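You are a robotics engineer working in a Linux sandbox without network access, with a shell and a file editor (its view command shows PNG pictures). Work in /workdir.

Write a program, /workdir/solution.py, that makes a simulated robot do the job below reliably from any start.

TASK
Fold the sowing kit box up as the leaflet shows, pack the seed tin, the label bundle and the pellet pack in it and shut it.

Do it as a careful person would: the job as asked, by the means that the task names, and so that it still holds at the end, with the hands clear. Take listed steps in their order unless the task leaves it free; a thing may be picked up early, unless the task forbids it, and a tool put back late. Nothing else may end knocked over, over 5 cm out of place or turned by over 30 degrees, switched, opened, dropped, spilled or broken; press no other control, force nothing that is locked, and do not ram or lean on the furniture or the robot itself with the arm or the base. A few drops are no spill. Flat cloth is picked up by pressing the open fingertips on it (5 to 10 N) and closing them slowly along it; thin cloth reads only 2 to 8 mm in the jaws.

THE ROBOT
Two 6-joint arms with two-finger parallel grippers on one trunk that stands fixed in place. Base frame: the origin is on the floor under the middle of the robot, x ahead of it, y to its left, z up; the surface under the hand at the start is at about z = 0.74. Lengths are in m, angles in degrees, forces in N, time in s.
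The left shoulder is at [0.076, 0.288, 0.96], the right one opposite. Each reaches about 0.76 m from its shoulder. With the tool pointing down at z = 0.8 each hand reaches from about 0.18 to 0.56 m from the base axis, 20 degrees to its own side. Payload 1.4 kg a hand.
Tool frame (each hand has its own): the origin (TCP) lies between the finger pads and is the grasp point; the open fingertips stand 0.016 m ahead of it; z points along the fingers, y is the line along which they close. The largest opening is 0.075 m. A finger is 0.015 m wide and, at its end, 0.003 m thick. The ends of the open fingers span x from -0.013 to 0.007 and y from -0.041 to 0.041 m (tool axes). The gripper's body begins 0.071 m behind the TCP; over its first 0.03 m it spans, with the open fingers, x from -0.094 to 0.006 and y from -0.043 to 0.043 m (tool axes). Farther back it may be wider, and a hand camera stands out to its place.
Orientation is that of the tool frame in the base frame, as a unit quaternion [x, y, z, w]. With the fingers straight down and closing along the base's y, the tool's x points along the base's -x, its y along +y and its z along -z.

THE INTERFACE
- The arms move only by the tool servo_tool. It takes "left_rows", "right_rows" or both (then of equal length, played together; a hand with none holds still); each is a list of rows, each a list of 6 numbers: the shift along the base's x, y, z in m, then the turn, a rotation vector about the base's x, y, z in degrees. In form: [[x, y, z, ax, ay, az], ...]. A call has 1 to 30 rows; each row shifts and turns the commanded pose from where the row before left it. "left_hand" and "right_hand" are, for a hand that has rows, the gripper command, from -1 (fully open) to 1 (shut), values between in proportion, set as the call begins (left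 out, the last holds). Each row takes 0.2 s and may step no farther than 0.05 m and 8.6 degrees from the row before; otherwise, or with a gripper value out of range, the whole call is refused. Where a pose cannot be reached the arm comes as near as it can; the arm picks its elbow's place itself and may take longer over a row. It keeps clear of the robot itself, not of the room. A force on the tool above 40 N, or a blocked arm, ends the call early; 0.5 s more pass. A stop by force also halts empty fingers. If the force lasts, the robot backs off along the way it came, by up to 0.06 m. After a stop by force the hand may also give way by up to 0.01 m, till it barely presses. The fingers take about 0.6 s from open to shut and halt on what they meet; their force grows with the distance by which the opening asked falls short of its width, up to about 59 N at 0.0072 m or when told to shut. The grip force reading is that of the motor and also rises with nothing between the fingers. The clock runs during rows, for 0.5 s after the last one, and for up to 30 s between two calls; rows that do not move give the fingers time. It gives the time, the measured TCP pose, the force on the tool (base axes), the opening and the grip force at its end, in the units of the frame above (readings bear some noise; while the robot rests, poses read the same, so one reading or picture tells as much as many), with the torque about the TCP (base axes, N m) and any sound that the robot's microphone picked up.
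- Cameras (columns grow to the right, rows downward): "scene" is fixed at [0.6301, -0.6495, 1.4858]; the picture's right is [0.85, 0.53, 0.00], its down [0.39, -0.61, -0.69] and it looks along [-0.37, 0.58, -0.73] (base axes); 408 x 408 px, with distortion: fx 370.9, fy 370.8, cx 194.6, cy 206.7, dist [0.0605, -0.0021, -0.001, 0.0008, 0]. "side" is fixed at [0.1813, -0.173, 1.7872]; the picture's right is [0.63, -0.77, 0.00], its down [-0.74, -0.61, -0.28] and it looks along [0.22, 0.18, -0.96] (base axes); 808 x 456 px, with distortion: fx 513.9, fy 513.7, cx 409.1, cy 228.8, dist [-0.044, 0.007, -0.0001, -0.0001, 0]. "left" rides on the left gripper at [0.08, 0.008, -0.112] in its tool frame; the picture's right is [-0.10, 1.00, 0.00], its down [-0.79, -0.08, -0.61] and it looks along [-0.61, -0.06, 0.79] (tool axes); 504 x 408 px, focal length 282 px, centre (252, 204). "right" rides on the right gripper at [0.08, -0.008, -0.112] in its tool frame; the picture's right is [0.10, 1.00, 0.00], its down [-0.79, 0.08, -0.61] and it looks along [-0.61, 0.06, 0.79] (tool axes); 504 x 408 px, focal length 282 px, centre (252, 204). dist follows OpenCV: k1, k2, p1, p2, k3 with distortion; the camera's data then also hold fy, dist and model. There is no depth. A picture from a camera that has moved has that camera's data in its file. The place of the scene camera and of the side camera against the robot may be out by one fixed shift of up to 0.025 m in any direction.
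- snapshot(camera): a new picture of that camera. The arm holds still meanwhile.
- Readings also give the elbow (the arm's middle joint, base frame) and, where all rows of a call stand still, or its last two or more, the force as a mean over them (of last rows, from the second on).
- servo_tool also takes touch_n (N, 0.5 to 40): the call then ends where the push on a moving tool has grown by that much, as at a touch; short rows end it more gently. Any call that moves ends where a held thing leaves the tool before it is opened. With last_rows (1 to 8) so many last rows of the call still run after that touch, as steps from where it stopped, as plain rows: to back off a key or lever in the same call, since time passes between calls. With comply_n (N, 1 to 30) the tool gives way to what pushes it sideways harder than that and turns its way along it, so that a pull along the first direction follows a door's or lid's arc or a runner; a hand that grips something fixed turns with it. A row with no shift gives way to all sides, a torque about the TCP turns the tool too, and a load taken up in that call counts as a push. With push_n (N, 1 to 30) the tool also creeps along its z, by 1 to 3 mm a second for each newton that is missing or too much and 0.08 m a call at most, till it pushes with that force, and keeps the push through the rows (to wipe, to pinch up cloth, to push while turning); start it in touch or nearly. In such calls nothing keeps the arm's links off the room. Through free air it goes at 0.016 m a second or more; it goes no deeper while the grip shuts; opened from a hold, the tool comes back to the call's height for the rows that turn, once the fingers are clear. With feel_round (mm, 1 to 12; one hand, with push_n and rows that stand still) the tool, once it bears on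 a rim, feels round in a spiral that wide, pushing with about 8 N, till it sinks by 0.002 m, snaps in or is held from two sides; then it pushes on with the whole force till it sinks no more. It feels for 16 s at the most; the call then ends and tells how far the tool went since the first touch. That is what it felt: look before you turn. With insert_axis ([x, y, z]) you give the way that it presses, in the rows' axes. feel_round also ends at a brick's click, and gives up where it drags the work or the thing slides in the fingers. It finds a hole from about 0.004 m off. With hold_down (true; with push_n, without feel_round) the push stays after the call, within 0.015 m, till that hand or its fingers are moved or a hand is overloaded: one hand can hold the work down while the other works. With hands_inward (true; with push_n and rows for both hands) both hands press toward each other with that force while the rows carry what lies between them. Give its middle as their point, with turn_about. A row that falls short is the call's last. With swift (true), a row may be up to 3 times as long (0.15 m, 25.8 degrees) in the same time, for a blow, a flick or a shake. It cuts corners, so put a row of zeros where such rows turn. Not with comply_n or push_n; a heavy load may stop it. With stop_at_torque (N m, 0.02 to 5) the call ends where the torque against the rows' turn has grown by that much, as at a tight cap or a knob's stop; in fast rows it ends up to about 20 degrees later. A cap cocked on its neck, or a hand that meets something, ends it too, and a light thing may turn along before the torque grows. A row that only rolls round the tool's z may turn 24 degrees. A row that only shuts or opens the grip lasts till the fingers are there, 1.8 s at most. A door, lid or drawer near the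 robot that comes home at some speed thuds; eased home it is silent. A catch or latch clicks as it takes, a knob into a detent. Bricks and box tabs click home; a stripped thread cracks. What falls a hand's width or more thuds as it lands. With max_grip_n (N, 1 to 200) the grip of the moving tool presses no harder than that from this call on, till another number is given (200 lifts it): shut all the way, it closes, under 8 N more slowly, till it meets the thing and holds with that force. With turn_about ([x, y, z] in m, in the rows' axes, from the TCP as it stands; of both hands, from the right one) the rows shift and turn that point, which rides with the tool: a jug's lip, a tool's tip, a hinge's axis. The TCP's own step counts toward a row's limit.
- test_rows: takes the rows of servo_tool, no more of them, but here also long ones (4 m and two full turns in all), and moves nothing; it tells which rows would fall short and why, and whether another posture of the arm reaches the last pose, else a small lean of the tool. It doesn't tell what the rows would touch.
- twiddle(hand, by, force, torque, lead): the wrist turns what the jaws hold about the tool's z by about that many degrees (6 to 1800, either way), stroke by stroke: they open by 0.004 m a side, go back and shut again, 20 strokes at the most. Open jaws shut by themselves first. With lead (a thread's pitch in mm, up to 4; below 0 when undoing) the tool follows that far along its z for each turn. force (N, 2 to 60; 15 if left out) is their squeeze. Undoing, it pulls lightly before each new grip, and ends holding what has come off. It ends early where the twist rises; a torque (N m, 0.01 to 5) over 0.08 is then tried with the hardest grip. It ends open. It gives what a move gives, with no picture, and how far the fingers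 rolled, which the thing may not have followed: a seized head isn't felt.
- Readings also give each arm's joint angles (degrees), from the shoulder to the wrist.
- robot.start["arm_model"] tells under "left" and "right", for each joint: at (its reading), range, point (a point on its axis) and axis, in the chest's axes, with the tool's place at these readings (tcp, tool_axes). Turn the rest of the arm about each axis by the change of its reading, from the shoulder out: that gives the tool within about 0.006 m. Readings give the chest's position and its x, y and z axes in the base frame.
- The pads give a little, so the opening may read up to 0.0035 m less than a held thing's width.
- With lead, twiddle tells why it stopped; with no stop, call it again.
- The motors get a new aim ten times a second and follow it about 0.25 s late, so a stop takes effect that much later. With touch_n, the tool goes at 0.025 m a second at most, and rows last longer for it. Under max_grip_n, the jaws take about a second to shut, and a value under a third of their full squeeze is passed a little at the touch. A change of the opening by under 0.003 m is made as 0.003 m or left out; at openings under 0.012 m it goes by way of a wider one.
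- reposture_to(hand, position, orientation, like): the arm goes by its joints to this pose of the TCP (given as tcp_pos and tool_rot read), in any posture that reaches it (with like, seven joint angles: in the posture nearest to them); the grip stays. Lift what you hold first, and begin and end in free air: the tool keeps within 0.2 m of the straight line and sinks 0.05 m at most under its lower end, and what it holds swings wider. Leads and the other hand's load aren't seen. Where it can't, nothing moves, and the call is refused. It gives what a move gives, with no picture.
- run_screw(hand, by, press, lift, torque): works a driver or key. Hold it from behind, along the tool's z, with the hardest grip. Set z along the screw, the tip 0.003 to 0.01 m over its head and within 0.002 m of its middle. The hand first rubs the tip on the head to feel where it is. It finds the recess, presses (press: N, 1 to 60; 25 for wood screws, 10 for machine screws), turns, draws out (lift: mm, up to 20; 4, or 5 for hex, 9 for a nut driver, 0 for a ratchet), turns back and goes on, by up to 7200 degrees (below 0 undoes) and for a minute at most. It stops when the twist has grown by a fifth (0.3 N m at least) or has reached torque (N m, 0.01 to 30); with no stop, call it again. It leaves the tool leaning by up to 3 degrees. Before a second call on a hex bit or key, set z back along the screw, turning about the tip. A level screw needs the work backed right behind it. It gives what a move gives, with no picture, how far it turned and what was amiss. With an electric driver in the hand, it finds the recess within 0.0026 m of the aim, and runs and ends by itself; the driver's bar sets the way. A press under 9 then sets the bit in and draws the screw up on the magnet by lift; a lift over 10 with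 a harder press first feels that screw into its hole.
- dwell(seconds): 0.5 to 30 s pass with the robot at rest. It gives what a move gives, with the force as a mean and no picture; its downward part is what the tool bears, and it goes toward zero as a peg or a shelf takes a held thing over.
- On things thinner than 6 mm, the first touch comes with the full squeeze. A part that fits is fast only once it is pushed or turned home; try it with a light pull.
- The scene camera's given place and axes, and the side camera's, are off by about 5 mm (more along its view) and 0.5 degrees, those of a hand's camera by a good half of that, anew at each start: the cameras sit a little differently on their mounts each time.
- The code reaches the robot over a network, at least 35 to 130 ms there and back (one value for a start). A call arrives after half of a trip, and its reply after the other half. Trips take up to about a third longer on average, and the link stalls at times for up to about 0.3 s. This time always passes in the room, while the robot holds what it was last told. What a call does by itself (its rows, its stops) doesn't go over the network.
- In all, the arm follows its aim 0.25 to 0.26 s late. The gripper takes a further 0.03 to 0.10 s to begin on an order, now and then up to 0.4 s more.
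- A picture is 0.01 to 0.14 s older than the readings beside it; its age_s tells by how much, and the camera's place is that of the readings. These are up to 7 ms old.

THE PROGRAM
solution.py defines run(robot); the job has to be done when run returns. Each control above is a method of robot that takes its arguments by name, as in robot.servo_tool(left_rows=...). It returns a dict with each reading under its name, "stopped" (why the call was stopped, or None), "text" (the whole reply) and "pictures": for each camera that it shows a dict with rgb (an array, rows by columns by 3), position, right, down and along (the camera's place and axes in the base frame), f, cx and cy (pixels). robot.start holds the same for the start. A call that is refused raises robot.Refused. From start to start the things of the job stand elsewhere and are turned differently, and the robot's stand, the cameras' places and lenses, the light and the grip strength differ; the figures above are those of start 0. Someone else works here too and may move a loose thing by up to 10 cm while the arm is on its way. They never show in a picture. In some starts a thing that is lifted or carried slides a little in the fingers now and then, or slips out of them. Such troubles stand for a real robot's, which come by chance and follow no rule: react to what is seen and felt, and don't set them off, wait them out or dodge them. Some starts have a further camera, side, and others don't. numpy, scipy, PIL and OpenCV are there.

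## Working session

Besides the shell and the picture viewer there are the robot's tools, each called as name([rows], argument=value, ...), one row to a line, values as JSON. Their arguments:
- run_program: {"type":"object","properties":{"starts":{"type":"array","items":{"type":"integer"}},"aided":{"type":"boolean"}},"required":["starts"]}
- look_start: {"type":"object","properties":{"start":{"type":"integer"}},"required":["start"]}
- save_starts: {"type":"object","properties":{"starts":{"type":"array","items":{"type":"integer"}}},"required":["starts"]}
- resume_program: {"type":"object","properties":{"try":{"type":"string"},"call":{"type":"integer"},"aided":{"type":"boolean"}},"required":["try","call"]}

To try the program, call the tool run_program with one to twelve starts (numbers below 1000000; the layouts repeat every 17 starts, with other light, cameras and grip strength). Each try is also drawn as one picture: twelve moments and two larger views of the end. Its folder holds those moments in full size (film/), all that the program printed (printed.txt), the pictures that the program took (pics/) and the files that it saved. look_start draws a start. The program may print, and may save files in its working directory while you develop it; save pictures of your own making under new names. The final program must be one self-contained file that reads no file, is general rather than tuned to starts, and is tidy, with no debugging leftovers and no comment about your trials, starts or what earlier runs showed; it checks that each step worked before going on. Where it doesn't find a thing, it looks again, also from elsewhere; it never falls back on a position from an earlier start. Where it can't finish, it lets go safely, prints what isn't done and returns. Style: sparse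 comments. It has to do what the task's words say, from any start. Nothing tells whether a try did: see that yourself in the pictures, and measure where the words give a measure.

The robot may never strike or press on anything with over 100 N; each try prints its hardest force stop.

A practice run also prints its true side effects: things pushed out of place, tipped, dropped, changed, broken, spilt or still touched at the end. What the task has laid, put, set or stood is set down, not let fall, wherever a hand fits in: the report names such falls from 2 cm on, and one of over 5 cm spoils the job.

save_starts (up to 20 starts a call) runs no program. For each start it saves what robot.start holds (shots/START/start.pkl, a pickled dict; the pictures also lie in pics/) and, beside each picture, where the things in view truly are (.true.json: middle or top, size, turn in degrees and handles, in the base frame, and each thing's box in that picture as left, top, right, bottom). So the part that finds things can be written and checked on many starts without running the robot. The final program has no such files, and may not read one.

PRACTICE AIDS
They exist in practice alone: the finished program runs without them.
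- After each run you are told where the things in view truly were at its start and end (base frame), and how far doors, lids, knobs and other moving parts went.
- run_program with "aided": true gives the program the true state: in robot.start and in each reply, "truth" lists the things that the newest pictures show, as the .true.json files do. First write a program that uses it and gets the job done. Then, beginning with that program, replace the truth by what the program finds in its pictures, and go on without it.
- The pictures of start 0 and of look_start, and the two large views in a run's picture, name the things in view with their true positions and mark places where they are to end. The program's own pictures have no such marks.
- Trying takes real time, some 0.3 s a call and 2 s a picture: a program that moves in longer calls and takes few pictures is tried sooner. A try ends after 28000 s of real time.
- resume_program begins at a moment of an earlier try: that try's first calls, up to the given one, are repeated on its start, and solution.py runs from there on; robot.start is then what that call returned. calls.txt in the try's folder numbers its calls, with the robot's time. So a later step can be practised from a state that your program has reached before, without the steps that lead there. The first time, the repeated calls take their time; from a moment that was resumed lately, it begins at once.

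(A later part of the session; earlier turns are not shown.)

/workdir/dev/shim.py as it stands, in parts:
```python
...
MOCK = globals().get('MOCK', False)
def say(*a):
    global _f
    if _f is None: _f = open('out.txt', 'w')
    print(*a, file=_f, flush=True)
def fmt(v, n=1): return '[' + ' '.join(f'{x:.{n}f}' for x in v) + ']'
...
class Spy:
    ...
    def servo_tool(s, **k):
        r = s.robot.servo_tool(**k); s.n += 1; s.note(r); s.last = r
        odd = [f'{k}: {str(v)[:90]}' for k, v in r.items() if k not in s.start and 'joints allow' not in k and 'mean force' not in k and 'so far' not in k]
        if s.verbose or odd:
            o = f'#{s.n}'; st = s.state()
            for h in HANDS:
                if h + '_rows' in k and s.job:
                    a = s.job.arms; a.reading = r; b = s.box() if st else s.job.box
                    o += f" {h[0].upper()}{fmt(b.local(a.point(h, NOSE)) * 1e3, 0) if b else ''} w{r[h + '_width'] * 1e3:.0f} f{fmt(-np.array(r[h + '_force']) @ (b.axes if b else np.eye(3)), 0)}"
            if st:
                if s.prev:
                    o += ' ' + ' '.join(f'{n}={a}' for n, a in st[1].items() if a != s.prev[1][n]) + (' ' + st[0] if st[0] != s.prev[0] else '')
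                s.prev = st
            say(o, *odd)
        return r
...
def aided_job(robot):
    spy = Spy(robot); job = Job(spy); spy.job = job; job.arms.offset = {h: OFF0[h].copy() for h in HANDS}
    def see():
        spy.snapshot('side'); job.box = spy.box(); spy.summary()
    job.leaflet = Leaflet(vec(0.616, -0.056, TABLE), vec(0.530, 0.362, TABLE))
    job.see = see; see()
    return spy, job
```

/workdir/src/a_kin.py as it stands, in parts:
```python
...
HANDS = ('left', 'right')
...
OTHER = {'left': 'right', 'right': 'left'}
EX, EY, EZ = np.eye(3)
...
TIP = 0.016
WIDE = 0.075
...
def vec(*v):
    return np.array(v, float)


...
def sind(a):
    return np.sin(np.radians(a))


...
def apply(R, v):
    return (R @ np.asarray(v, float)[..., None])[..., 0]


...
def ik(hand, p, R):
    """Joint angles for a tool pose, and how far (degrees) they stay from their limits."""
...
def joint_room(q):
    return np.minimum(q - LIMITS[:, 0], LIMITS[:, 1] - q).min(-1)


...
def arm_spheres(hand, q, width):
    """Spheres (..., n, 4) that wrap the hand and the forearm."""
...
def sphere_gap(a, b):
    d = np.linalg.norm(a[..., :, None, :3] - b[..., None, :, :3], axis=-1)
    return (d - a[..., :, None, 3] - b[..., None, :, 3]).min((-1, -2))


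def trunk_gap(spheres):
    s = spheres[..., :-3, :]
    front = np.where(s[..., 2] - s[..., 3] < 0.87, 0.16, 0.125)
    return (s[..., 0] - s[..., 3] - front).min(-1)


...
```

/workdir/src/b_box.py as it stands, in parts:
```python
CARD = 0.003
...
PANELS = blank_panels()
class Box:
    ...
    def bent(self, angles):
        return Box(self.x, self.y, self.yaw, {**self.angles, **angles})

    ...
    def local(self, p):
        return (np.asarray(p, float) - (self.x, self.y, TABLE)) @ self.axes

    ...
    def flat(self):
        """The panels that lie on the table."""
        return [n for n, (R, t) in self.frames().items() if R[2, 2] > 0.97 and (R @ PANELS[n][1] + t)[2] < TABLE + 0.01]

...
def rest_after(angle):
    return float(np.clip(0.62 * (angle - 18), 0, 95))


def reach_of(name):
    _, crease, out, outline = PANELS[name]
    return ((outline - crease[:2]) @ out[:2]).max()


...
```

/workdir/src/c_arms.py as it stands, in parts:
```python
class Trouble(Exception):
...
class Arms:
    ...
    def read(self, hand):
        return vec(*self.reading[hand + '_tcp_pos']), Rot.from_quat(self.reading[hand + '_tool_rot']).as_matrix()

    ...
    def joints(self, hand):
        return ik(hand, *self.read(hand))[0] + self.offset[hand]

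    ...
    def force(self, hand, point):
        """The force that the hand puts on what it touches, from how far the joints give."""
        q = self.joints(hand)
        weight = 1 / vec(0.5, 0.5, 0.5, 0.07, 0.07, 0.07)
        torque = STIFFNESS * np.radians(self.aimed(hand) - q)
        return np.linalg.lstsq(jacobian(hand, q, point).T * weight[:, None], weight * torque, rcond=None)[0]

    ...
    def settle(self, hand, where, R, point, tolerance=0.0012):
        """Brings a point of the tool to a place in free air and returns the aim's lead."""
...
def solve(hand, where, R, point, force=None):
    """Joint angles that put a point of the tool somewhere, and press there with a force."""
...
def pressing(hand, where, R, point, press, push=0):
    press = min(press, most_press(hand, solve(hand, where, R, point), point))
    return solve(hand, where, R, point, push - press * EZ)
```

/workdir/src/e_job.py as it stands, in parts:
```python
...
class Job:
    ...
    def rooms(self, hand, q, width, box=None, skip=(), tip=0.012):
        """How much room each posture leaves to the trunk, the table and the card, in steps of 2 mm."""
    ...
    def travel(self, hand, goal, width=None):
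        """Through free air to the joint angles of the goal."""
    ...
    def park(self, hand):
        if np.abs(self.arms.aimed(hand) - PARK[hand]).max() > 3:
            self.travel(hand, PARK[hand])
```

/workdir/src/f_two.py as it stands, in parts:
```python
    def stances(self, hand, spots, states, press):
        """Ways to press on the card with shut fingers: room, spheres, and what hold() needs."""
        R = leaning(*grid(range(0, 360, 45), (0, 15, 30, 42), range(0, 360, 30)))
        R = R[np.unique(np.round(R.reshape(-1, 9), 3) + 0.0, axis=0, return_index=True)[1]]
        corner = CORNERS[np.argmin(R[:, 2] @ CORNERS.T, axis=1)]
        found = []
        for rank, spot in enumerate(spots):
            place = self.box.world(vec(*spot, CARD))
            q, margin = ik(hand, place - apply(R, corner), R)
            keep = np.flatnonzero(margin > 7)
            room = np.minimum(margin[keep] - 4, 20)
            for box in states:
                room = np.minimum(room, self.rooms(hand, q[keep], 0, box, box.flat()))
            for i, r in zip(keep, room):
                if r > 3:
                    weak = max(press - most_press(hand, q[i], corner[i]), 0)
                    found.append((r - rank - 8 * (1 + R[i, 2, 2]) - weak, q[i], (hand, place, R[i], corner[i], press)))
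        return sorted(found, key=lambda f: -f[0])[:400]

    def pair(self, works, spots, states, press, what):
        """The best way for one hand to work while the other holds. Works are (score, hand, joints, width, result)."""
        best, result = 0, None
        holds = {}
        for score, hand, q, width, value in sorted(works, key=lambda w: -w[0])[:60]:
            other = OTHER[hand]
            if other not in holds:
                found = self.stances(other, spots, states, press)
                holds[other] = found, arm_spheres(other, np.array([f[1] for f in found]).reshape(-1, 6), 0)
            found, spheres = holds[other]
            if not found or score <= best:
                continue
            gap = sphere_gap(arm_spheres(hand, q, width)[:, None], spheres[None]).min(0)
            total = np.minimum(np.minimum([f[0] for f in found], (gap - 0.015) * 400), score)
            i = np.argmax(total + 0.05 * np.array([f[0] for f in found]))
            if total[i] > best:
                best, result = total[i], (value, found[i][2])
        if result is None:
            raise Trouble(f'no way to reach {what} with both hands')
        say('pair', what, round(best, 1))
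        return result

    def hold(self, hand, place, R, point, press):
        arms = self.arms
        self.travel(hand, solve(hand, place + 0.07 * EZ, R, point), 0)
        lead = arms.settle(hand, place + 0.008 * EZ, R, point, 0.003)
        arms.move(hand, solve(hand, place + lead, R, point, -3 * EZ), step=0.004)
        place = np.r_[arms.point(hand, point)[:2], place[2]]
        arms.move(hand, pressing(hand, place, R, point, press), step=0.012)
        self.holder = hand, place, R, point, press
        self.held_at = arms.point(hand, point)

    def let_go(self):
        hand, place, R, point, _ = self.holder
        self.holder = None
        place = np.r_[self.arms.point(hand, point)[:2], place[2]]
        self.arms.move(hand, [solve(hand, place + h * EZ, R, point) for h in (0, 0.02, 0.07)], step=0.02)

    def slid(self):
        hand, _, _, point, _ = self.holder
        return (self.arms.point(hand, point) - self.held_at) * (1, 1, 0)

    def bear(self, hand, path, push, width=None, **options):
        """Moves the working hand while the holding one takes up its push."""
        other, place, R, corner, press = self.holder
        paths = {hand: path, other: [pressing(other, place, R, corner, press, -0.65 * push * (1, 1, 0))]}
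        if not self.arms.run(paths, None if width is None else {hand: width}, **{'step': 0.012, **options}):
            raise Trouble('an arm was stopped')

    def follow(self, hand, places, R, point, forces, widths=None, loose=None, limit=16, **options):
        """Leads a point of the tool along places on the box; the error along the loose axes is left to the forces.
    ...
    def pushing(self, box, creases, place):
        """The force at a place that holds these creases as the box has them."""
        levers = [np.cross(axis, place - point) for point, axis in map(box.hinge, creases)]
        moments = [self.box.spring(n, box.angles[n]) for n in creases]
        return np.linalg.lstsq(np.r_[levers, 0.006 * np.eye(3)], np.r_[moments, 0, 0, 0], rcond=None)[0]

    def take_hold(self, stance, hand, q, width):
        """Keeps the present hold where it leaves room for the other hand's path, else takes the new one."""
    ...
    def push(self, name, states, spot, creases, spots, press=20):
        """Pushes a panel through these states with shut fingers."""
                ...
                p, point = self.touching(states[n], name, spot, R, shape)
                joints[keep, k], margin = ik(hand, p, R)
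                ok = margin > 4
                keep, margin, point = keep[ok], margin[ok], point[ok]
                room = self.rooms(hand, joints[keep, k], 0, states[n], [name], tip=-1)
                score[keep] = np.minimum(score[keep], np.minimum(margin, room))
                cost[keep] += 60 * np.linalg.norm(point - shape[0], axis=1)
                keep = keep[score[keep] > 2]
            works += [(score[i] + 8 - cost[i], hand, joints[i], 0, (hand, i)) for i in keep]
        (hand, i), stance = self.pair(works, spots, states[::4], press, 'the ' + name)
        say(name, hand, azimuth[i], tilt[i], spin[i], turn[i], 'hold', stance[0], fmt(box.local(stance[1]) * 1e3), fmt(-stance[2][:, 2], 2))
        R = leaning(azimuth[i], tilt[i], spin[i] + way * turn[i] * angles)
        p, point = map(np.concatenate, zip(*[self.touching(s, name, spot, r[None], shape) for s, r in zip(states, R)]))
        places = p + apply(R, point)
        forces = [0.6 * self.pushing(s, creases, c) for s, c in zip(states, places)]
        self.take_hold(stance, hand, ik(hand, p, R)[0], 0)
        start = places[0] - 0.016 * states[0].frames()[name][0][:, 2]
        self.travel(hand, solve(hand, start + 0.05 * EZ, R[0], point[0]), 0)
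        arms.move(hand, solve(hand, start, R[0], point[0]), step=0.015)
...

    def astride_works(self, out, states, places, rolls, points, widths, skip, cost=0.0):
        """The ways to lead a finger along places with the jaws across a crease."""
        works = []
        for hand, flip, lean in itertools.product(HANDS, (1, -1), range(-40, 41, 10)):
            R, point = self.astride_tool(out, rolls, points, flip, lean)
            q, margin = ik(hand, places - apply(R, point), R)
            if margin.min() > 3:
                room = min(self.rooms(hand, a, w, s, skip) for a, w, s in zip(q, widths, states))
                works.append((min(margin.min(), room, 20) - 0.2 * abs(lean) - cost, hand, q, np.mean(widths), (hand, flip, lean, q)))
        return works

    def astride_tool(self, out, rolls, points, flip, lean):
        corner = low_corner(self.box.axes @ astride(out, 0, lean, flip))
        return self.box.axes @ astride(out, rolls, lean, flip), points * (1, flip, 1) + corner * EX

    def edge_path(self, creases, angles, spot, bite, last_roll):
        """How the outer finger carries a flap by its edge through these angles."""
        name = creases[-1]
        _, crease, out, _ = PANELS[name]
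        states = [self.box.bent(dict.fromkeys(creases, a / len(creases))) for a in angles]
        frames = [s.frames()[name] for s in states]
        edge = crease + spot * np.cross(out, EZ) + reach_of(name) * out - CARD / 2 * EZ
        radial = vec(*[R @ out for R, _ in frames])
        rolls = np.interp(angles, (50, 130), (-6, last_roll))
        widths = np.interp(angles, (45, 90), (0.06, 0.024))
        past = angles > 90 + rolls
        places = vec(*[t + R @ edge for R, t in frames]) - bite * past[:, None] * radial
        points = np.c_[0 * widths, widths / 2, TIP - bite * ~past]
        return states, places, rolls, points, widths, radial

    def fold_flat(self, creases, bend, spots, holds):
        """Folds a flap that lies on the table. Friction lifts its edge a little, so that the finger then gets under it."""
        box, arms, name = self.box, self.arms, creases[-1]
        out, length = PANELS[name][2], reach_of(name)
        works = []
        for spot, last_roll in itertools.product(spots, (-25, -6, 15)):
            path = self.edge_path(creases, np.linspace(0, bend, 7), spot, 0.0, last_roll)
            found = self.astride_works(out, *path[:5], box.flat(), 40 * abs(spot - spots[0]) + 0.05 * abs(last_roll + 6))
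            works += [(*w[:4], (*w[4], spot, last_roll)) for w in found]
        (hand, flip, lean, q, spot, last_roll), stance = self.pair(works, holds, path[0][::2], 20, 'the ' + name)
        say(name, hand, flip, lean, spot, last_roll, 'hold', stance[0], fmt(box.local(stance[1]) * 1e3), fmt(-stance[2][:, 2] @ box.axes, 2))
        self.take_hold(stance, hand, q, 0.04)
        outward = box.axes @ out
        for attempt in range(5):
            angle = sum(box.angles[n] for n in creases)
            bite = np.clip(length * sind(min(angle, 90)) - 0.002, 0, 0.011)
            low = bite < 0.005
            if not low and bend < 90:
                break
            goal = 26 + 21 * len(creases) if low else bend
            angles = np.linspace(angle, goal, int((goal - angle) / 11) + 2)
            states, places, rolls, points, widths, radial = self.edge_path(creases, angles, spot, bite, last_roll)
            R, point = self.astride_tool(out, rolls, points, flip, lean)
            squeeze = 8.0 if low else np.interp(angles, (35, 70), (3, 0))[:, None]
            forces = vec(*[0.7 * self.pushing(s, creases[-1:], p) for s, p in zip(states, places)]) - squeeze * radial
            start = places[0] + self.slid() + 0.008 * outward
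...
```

```bash
cd /workdir; python - <<'E'
s=open('src/f_two.py').read()
a=s.index("    def pair(");b=s.index("    def hold(")
s=s[:a]+'''    def pair(self, works, spots, states, press, push, what):
        """The best way for one hand to work while the other holds against its push, given as place and force.
        Works are (score, hand, joints, aimed joints, width, result)."""
        best, result = 0, None
        holds = {}
        for score, hand, q, aims, width, value in sorted(works, key=lambda w: -w[0])[:60]:
            other = OTHER[hand]
            if other not in holds:
                found = self.stances(other, spots, states, press)
                postures = [[f[1], pressing(*f[2], -0.65 * push[1] * (1, 1, 0))] for f in found]
                holds[other] = found, np.array(postures).reshape(-1, 2, 6)
            found, postures = holds[other]
            if not found or score <= best:
                continue
            gaps = [sphere_gap(arm_spheres(hand, path, width)[:, None], arm_spheres(other, postures[:, k], 0)[None]).min(0)
                    for k, path in enumerate((q, aims))]
            twist = vec(*[abs(np.cross(push[0] - f[2][1], push[1])[2]) for f in found])
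            quality = np.minimum([f[0] for f in found], joint_room(postures[:, 1]) + 4) - 25 * np.maximum(twist - 0.5, 0)
            total = np.minimum.reduce([quality, (gaps[0] - 0.012) * 500, (gaps[1] + 0.002) * 500, 0 * quality + score])
            i = np.argmax(total + 0.05 * quality)
            if total[i] > best:
                best, result = total[i], (value, found[i][2])
        if result is None:
            raise Trouble(f'no way to reach {what} with both hands')
        say('pair', what, round(best, 1))
        return result

'''+s[b:]
s=s.replace("found.append((r - rank - 8","found.append((r - 0.3 * rank - 8")
s=s.replace('''            works += [(score[i] + 8 - cost[i], hand, joints[i], 0, (hand, i)) for i in keep]
        (hand, i), stance = self.pair(works, spots, states[::4], press, 'the ' + name)
''','''            works += [(score[i] + 8 - cost[i], hand, joints[i], joints[i], 0, (hand, i)) for i in keep]
        middle = states[len(states) // 2]
        place = middle.frames()[name][0] @ np.r_[spot, 0] + middle.frames()[name][1]
        (hand, i), stance = self.pair(works, spots, states[::4], press, (place, self.pushing(middle, creases, place)), 'the ' + name)
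''')
a=s.index("    def astride_works(");b=s.index("    def astride_tool(")
s=s[:a]+'''    def astride_works(self, out, states, places, rolls, points, widths, forces, skip, cost=0.0):
        """The ways to lead a finger along places with the jaws across a crease."""
        works = []
        for hand, flip, lean in itertools.product(HANDS, (1, -1), range(-40, 41, 10)):
            R, point = self.astride_tool(out, rolls, points, flip, lean)
            q, margin = ik(hand, places - apply(R, point), R)
            if margin.min() > 3:
                aims = vec(*[solve(hand, *pose) for pose in zip(places, R, point, forces)])
                room = min(self.rooms(hand, a, w, s, skip) for a, w, s in zip(q, widths, states))
                room = min(room, margin.min(), joint_room(aims).min() + 4, 500 * trunk_gap(arm_spheres(hand, aims, WIDE)).min() + 4, 20)
                works.append((room - 0.2 * abs(lean) - cost, hand, q, aims, np.mean(widths), (hand, flip, lean, q)))
        return works

'''+s[b:]
a=s.index("    def edge_path(")
s=s[:a]+'''    def edge_path(self, creases, angles, spot, bite, last_roll):
        """How the outer finger carries a flap by its edge through these angles, its tip so far below that edge."""
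        name = creases[-1]
        _, crease, out, _ = PANELS[name]
        states = [self.box.bent(dict.fromkeys(creases, a / len(creases))) for a in angles]
        frames = [s.frames()[name] for s in states]
        edge = crease + spot * np.cross(out, EZ) + reach_of(name) * out - CARD / 2 * EZ
        radial = vec(*[R @ out for R, _ in frames])
        rolls = np.interp(angles, (50, 130), (-6, last_roll))
        widths = np.interp(angles, (45, 90), (0.06, 0.024))
        past = angles > 90 + rolls
        bites = np.interp(angles, (55, 90), (bite, 0.011)) * (bite > 0)
        places = vec(*[t + R @ edge for R, t in frames]) - (bites * past)[:, None] * radial
        points = np.c_[0 * widths, widths / 2, TIP - bites * ~past]
        forces = vec(*[0.8 * self.pushing(s, [name], p) for s, p in zip(states, places)])
        squeeze = np.interp(angles, (25, 60), (6, 0)) if bite else np.interp(angles / len(creases), (0, 38), (8.5, 10.5))
        return states, places, rolls, points, widths, forces - squeeze[:, None] * radial, radial

    def fold_flat(self, creases, bend, spots, holds):
        """Folds a flap that lies on the table. Friction lifts its edge a little, so that the finger then gets under it."""
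        box, arms, name = self.box, self.arms, creases[-1]
        out, length, lifted = PANELS[name][2], reach_of(name), 12 + 27 * len(creases)
        works = []
        for spot, last_roll in itertools.product(spots, (-25, -6, 15)):
            path = self.edge_path(creases, vec(0, lifted), spot, 0, last_roll)
            if bend > lifted:
                more = self.edge_path(creases, np.linspace(70, bend, 5), spot, 0.008, last_roll)
                path = [a + b if isinstance(a, list) else np.r_[a, b] for a, b in zip(path, more)]
            found = self.astride_works(out, *path[:6], box.flat(), 0.05 * abs(last_roll + 6))
            works.append([(*w[:5], (*w[5], spot, last_roll)) for w in found])
        plans = []
        for spot, group in zip(spots, np.reshape(np.array(works + [None], object)[:-1], (-1, 3))):
            try:
                edge = self.edge_path(creases, vec(0), spot, 0, 0)
                plans.append(self.pair(sum(group, []), holds, path[0][::2], 20, (edge[1][0], edge[5][0]), 'the ' + name))
            except Trouble:
                pass
        if not plans:
            raise Trouble(f'no way to reach the {name} with both hands')
        _, (hand, flip, lean, q, spot, last_roll), stance = max(plans, key=lambda p: p[0])
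        say(name, hand, flip, lean, spot, last_roll, 'hold', stance[0], fmt(box.local(stance[1]) * 1e3), fmt(-stance[2][:, 2] @ box.axes, 2))
        self.take_hold(stance, hand, q, 0.04)
        outward = box.axes @ out
        for attempt in range(6):
            angle = sum(box.angles[n] for n in creases)
            height = length * sind(min(angle, 90))
            bite = min(height - 0.001, 0.011) if height > 0.006 else 0
            if bite > 0.008 and bend <= lifted:
                break
            goal = max(bend, lifted) if bite else lifted
            angles = np.r_[angle, np.arange(angle + 3, min(goal, 45), 7), np.linspace(45, goal, int(max(goal - 45, 0) / 11) + 1)]
            angles = np.minimum(angles, goal)
            states, places, rolls, points, widths, forces, radial = self.edge_path(creases, angles, spot, bite, last_roll)
            R, point = self.astride_tool(out, rolls, points, flip, lean)
            start = places[0] + self.slid() + 0.008 * outward
            if attempt == 0:
                self.travel(hand, solve(hand, start + 0.06 * EZ, R[0], point[0]), widths[0])
            self.bear(hand, [solve(hand, start + 0.012 * EZ, R[0], point[0])], np.zeros(3), widths[0])
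            start += arms.settle(hand, start + 0.006 * EZ, R[0], point[0], 0.002)
            if height < 0.014:
                self.bear(hand, [solve(hand, start, R[0], point[0], -4 * EZ)], np.zeros(3), step=0.006)
                place = np.r_[places[0][:2] + self.slid()[:2], arms.point(hand, point[0])[2]]
                self.bear(hand, [solve(hand, place, R[0], point[0], forces[0] - 3 * EZ - outward)], forces[0], step=0.008)
                places += np.outer(np.interp(angles, (45, 90), (1, 0.5)), arms.point(hand, point[0]) - self.slid() - places[0])
            passed = self.follow(hand, places, R, point, forces, widths, radial * (angles < 60)[:, None], step=0.008 if bite else 0.0025)
            reached = angles[passed - 1] if passed else angle
            box.angles.update(dict.fromkeys(creases, max(rest_after(reached / len(creases)), angle / len(creases))))
            if reached < 90:
                here = arms.point(hand, point[0]) + 0.002 * EZ
                self.bear(hand, [solve(hand, p, R[0], point[0]) for p in (here, np.r_[start[:2], here[2]])], np.zeros(3), widths[0], step=0.015)
                continue
            back = np.flatnonzero(angles > rest_after(bend) - 25)[::-1]
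            path = [solve(hand, places[k] + self.slid(), R[k], point[k]) for k in back]
            k = back[-1]
            self.bear(hand, path, np.zeros(3), 0.04, step=0.02)
            self.bear(hand, [solve(hand, places[k] + 0.05 * EZ, R[k], point[k])], np.zeros(3), step=0.02)
            return
        else:
            raise Trouble(f'the {name} did not fold')
        self.bear(hand, [solve(hand, start + 0.07 * EZ, R[0], point[0])], np.zeros(3), step=0.02)
'''
s=s.replace("best, result = total[i], (value, found[i][2])","best, result = total[i], (total[i], value, found[i][2])").replace("(hand, i), stance = self.pair","_, (hand, i), stance = self.pair")
open('src/f_two.py','w').write(s)
s=open('dev/shim.py').read()
s=s.replace("            say(o, *odd)","""            if any('would meet' in x for x in odd):
                a = s.job.arms; P = {}
                for h in HANDS:
                    p, R = a.aim[h]
                    for row in k.get(h + '_rows', []): p = p + row[:3]; R = Rot.from_rotvec(row[3:], degrees=True).as_matrix() @ R
                    P[h] = arm_spheres(h, ik(h, p, R)[0], a.width(h))
                odd.append(f'GAP {sphere_gap(*P.values()):.3f} trunk {min(trunk_gap(x) for x in P.values()):.3f}')
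            say(o, *odd)""")
open('dev/shim.py','w').write(s)
E
cat > dev/t5.py <<'E'
def run(robot):
    spy,job=aided_job(robot)
    for name,s in (('left side',-1),('right side',1)):
        job.fold_flat([name],165,[0,0.04,-0.04],[(s*x,y) for y in (0.03,-0.03,0.06,-0.06,0.1,-0.1) for x in (-0.01,0.03)])
        if not MOCK: job.see()
    job.let_go();job.park('left');job.park('right');job.see()
E
time ./mk dev/t5.py|tail -3; grep -v 'err\|^#' /tmp/dry/out.txt | cut -c1-100 | head -50
```

```text
row out of reach, call 26 right [  58. -218.  190.  196.    5.   51.] -129.8
row out of reach, call 27 right [ 52.  60. 175. -66.   6.  57.] -0.5
dry ok, calls 106
== box 406 93 16.3 
pair the left side 16.3
pair the left side 15.1
pair the left side 15.6
left side right 1 10 0 -25 hold left [10.0 60.0 3.0] [0.19 0.64 0.74]
pair the right side 8.2
pair the right side 7.8
pair the right side 8.3
right side left 1 20 -0.04 -6 hold right [-10.0 -30.0 3.0] [-0.14 -0.48 0.87]
== box 406 93 16.3 
real	0m20.987s
user	0m19.931s
sys	0m0.989s
```

run_program(starts=[0], aided=true)

```text
start 0: the program crashed; ended at 103 s after 61 calls; force stops 0; side effects: kit box is still touched; picture: runs/033_start0/film.png
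truly, at the start (base frame, m): sowing kit box middle [0.406, 0.093, 0.741], turned 16.0 degrees; seed tin middle [0.613, -0.158, 0.75], turned 118.0 degrees; sowing kit box inside top [0.406, 0.094, 0.743], turned 16.0 degrees; label bundle middle [0.431, -0.2, 0.749], turned -17.0 degrees; pellet pack middle [0.342, -0.332, 0.75], turned -178.0 degrees; sowing kit box left side middle [0.305, 0.063, 0.741], turned to -0.0 degrees (shut 90.0, open 0.0); sowing kit box left back ear middle [0.277, 0.159, 0.741], turned to 0.0 degrees (shut 90.0, open 0.0); sowing kit box left front ear middle [0.334, -0.036, 0.741], turned to -0.0 degrees (shut 90.0, open 0.0); sowing kit box back wall middle [0.378, 0.189, 0.741], turned to -0.0 degrees (shut 90.0, open 0.0); sowing kit box front wall middle [0.435, -0.004, 0.741], turned to -0.0 degrees (shut 90.0, open 0.0); sowing kit box wall top middle [0.442, -0.03, 0.741], turned to -0.0 degrees (shut 90.0, open 0.0); sowing kit box inner wall middle [0.45, -0.056, 0.741], turned to 0.0 degrees (shut 90.0, open 0.0); sowing kit box right side middle [0.508, 0.122, 0.741], turned to -0.0 degrees (shut 90.0, open 0.0); sowing kit box left lid wing middle [0.258, 0.257, 0.741], turned to 0.0 degrees (shut 90.0, open 0.0); sowing kit box lid middle [0.351, 0.281, 0.741], turned to 0.0 degrees (shut 90.0, open 0.0); sowing kit box right back ear middle [0.479, 0.218, 0.741], turned to 0.0 degrees (shut 90.0, open 0.0)
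truly, at the end (base frame, m): sowing kit box middle [0.41, 0.094, 0.741], turned 18.0 degrees; seed tin middle [0.613, -0.158, 0.75], turned 118.0 degrees; sowing kit box inside top [0.409, 0.095, 0.743], turned 18.0 degrees; label bundle middle [0.431, -0.2, 0.749], turned -17.0 degrees; pellet pack middle [0.342, -0.332, 0.75], turned -178.0 degrees; sowing kit box left side middle [0.317, 0.063, 0.759], turned to 47.2 degrees (shut 90.0, open 0.0); sowing kit box back wall middle [0.378, 0.189, 0.741], turned to 0.1 degrees (shut 90.0, open 0.0); sowing kit box left back ear middle [0.285, 0.158, 0.759], turned to 0.1 degrees (shut 90.0, open 0.0); sowing kit box right back ear middle [0.478, 0.222, 0.742], turned to 0.1 degrees (shut 90.0, open 0.0); sowing kit box left front ear middle [0.35, -0.034, 0.759], turned to -0.0 degrees (shut 90.0, open 0.0); sowing kit box right side middle [0.51, 0.127, 0.742], turned to 0.1 degrees (shut 90.0, open 0.0); sowing kit box lid middle [0.348, 0.28, 0.742], turned to -0.1 degrees (shut 90.0, open 0.0); sowing kit box front wall middle [0.442, -0.002, 0.742], turned to -0.0 degrees (shut 90.0, open 0.0); sowing kit box right lid wing middle [0.437, 0.313, 0.742], turned to -0.0 degrees (shut 90.0, open 0.0); sowing kit box left lid wing middle [0.256, 0.253, 0.742], turned to -0.0 degrees (shut 90.0, open 0.0); sowing kit box wall top middle [0.451, -0.028, 0.742], turned to -0.0 degrees (shut 90.0, open 0.0)
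truly, parts that move: sowing kit box left side turns from 90 (shut) to 0 (open) degrees: -0 at the start, -0 to 95.8 on the way, 47.2 at the end; sowing kit box left back ear turns from 90 (shut) to 0 (open) degrees: 0 at the start, 0 to 0.1 on the way, 0.1 at the end; sowing kit box left front ear turns from 90 (shut) to 0 (open) degrees: -0 at the start, -0 to -0 on the way, -0 at the end; sowing kit box back wall turns from 90 (shut) to 0 (open) degrees: -0 at the start, -0 to 0.1 on the way, 0.1 at the end; sowing kit box front wall turns from 90 (shut) to 0 (open) degrees: -0 at the start, -0 to -0 on the way, -0 at the end; sowing kit box wall top turns from 90 (shut) to 0 (open) degrees: -0 at the start, -0 to -0 on the way, -0 at the end; sowing kit box inner wall turns from 90 (shut) to 0 (open) degrees: 0 at the start, 0 to 0 on the way, 0 at the end; sowing kit box right side turns from 90 (shut) to 0 (open) degrees: -0 at the start, -0 to 0.1 on the way, 0.1 at the end
Traceback (most recent call last):
  File "solution.py", line 841, in run
    job.fold_flat([name],165,[0,0.04,-0.04],[(s*x,y) for y in (0.03,-0.03,0.06,-0.06,0.1,-0.1) for x in (-0.01,0.03)])
    ~~~~~~~~~~~~~^^^^^^^^^^^^^^^^^^^^^^^^^^^^^^^^^^^^^^^^^^^^^^^^^^^^^^^^^^^^^^^^^^^^^^^^^^^^^^^^^^^^^^^^^^^^^^^^^^^^^
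  File "solution.py", line 770, in fold_flat
    raise Trouble(f'the {name} did not fold')
<run_path>.Trouble: the left side did not fold
```

```bash
cd /workdir; ./oe
```

```text
== box 406 93 16.3
pair the left side 16.3
pair the left side 15.1
pair the left side 15.6
left side right 1 10 0 -25 hold left [10.0 60.0 3.0] [0.19 0.64 0.74]
#2 R[-172 -445 243] w75 f[0 1 0]
#3 L[5 59 78] w0 f[0 1 0]
#4 L[6 59 14] w0 f[0 -1 -1]
#5 L[4 63 3] w0 f[0 0 -3]  box 406 93 16.2
#6 L[5 65 -1] w0 f[1 2 -18]
#7 R[-99 -12 74] w60 f[1 2 1]
#8 R[-109 5 65] w60 f[0 0 0]
#9 L[5 65 -1] w0 f[0 2 -17] R[-109 6 19] w60 f[1 0 0]
#10 R[-108 6 12] w60 f[0 0 -1]
#11 L[5 65 -1] w0 f[0 2 -18] R[-110 4 6] w60 f[1 2 -5]
#12 L[-1 65 -2] w0 f[-4 3 -17] R[-94 2 8] w61 f[10 2 -1]
#13 L[-1 65 -2] w0 f[-6 2 -17] R[-93 4 8] w61 f[8 0 0] LS=1 box 406 93 16.7 | err [0 0 -1] slid [-6 0 0] ff [8.5 0 0.0] felt [8.2 0.1 -0.3]
#14 L[-1 65 -2] w0 f[-6 0 -17] R[-93 3 8] w61 f[11 2 1] LS=2 | err [-1 0 1] slid [-6 0 0] ff [8.7 0 -0.1] felt [8.3 -0.1 0.1]
#15 L[-1 66 -2] w0 f[-5 2 -16] R[-93 4 11] w61 f[7 -2 2] LS=5 box 407 93 16.8 | err [-1 1 4] slid [-6 0 0] ff [9.1 0 -0.4] felt [8.4 -0.3 1.5]
#16 L[-1 66 -2] w0 f[-6 1 -18] R[-92 3 15] w61 f[9 0 2] LS=10 box 407 93 17.0 | err [0 1 6] slid [-6 0 0] ff [9.5 0 -0.8] felt [8.7 -0.3 3.1]
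#17 L[-1 66 -2] w0 f[-5 1 -17] R[-90 3 22] w61 f[8 1 2] LS=18 box 409 93 18.0 | err [-1 3 5] slid [-5 0 0] ff [10 0 -1.3] felt [9.1 -0.1 3.6]
#18 L[-1 65 -2] w0 f[-5 2 -17] R[-16 15 68] w60 f[0 -1 0] LS=3 box 409 94 18.0 | err [-75 -14 -28] slid [-5 0 0] ff [10.3 0 -2.4] felt [0.9 -0.2 -0.3]
#19 L[4 64 -1] w0 f[0 0 -18] R[-111 9 60] w60 f[-1 -1 0]
#20 L[4 65 -1] w0 f[0 0 -17] R[-111 10 19] w60 f[0 0 -1]
#21 R[-111 9 13] w60 f[0 -1 0]
#22 L[4 64 -1] w0 f[1 2 -17] R[-113 7 6] w60 f[0 1 -4]
#23 L[-1 65 -2] w0 f[-5 2 -16] R[-94 5 8] w61 f[9 0 -1]
#24 L[-1 65 -2] w0 f[-5 1 -16] R[-93 5 9] w61 f[8 1 1] LS=5 | err [-1 0 -2] slid [-5 0 0] ff [8.5 0 0.0] felt [8.1 0.6 -0.8]
#25 L[-1 65 -2] w0 f[-5 1 -18] R[-93 4 9] w61 f[12 2 0] LS=6 | err [0 0 0] slid [-4 0 0] ff [8.7 0 -0.1] felt [8.3 0.3 -0.6]
#26 L[-2 65 -2] w0 f[-5 1 -16] R[-94 5 11] w61 f[10 0 0] LS=8 box 410 94 18.1 | err [-1 1 4] slid [-5 0 0] ff [9.1 0 -0.4] felt [8.7 0.1 0.8]
#27 L[-2 65 -2] w0 f[-6 1 -18] R[-92 4 15] w61 f[9 0 1] LS=13 | err [0 1 6] slid [-5 0 0] ff [9.5 0 -0.8] felt [9.1 0.2 2.1]
#28 L[-2 65 -2] w0 f[-5 1 -17] R[-90 4 23] w61 f[9 0 0] LS=22 box 410 94 18.2 | err [-1 1 4] slid [-5 0 0] ff [10 0 -1.3] felt [9.3 0.1 2.5]
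#29 L[-2 65 -2] w0 f[-7 1 -17] R[-87 4 28] w61 f[9 0 1] LS=30 | err [-1 2 4] slid [-5 0 0] ff [10.3 0 -2.4] felt [9.4 0.2 2.1]
#30 L[-2 65 -2] w0 f[-6 0 -17] R[-84 4 34] w61 f[9 0 -1] LS=38 | err [-1 1 3] slid [-5 0 0] ff [10.3 0 -3.7] felt [9.5 0.5 1.0]
#31 L[-2 65 -2] w0 f[-6 1 -17] R[-79 4 40] w61 f[11 3 -2] LS=48 | err [-5 1 -2] slid [-4 0 0] ff [10.3 0 -3.8] felt [9.3 0.5 -0.3]
#32 L[-2 65 -2] w0 f[-5 1 -19] R[-46 5 54] w60 f[6 2 1] LS=96 | err [-40 -2 -12] slid [-5 0 0] ff [10.3 0 -3.8] felt [4.8 1.4 -2.0]
#33 L[4 64 -1] w0 f[0 1 -18] R[-113 9 51] w60 f[-1 -1 1] LS=47
#34 L[4 64 -1] w0 f[-1 1 -17] R[-110 12 21] w60 f[0 0 -1]
#35 R[-110 11 16] w60 f[-1 0 -1]
#36 R[-110 11 13] w60 f[0 0 0]
#37 L[4 64 -1] w0 f[0 0 -18] R[-111 9 5] w60 f[-1 0 -5]
#38 L[0 65 -2] w0 f[-4 2 -17] R[-68 11 13] w60 f[-1 -1 0] LS=58
#39 L[0 65 -2] w0 f[-3 2 -18] R[-52 12 15] w60 f[6 3 0] LS=80 | err [-16 -1 -4] slid [-2 -1 0] ff [5.9 0 -1.3] felt [3.4 0.4 -1.3]
#40 L[4 65 -1] w0 f[-1 0 -18] R[-110 8 15] w60 f[-1 -1 0] LS=47
#41 L[4 65 -1] w0 f[0 1 -18] R[-110 10 17] w60 f[0 0 0]
#42 R[-107 12 17] w60 f[0 1 -2]
#43 R[-109 11 13] w60 f[0 0 1]
#44 L[4 65 -1] w0 f[-1 1 -18] R[-112 9 6] w60 f[0 1 -4]
#45 L[0 65 -1] w0 f[-3 0 -18] R[-69 11 14] w60 f[3 1 -1] LS=57
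#46 L[1 65 -1] w0 f[-4 0 -17] R[-52 11 17] w60 f[4 1 0] LS=79 | err [-17 0 -5] slid [-2 -1 0] ff [5.9 0 -1.3] felt [3.1 0.3 -1.5]
#47 L[4 65 -1] w0 f[0 0 -18] R[-110 9 17] w60 f[-2 -3 1] LS=47
#48 L[4 65 -1] w0 f[0 0 -18] R[-110 9 17] w60 f[0 0 0]
#49 R[-109 11 17] w60 f[-1 -1 -1]
#50 R[-108 11 13] w60 f[1 0 0]
#51 L[4 65 -1] w0 f[0 0 -17] R[-111 9 6] w60 f[0 0 -4]
#52 L[1 65 -2] w0 f[-3 0 -18] R[-69 11 14] w60 f[3 0 0] LS=57
#53 L[0 65 -2] w0 f[-4 2 -17] R[-52 12 16] w60 f[6 1 -1] LS=80 | err [-18 -1 -4] slid [-3 0 0] ff [5.9 0 -1.3] felt [3.2 0.3 -1.2]
#54 L[4 65 -1] w0 f[-1 0 -18] R[-111 8 17] w60 f[-2 -1 1] LS=47
#55 L[4 65 -1] w0 f[1 1 -18] R[-111 9 17] w60 f[1 1 -1]
#56 R[-109 10 16] w60 f[0 0 0]
#57 R[-109 10 14] w60 f[0 0 0]
#58 L[4 65 -1] w0 f[0 0 -18] R[-112 8 5] w60 f[2 1 -4]
#59 L[0 65 -2] w0 f[-3 0 -19] R[-70 12 14] w60 f[2 1 0] LS=57
#60 L[0 65 -2] w0 f[-3 1 -18] R[-53 12 18] w60 f[6 3 0] LS=80 | err [-17 -1 -5] slid [-3 0 0] ff [5.9 0 -1.3] felt [3.2 0.4 -1.5]
#61 L[4 65 -1] w0 f[-2 -1 -18] R[-111 10 18] w60 f[-2 0 0] LS=47
```

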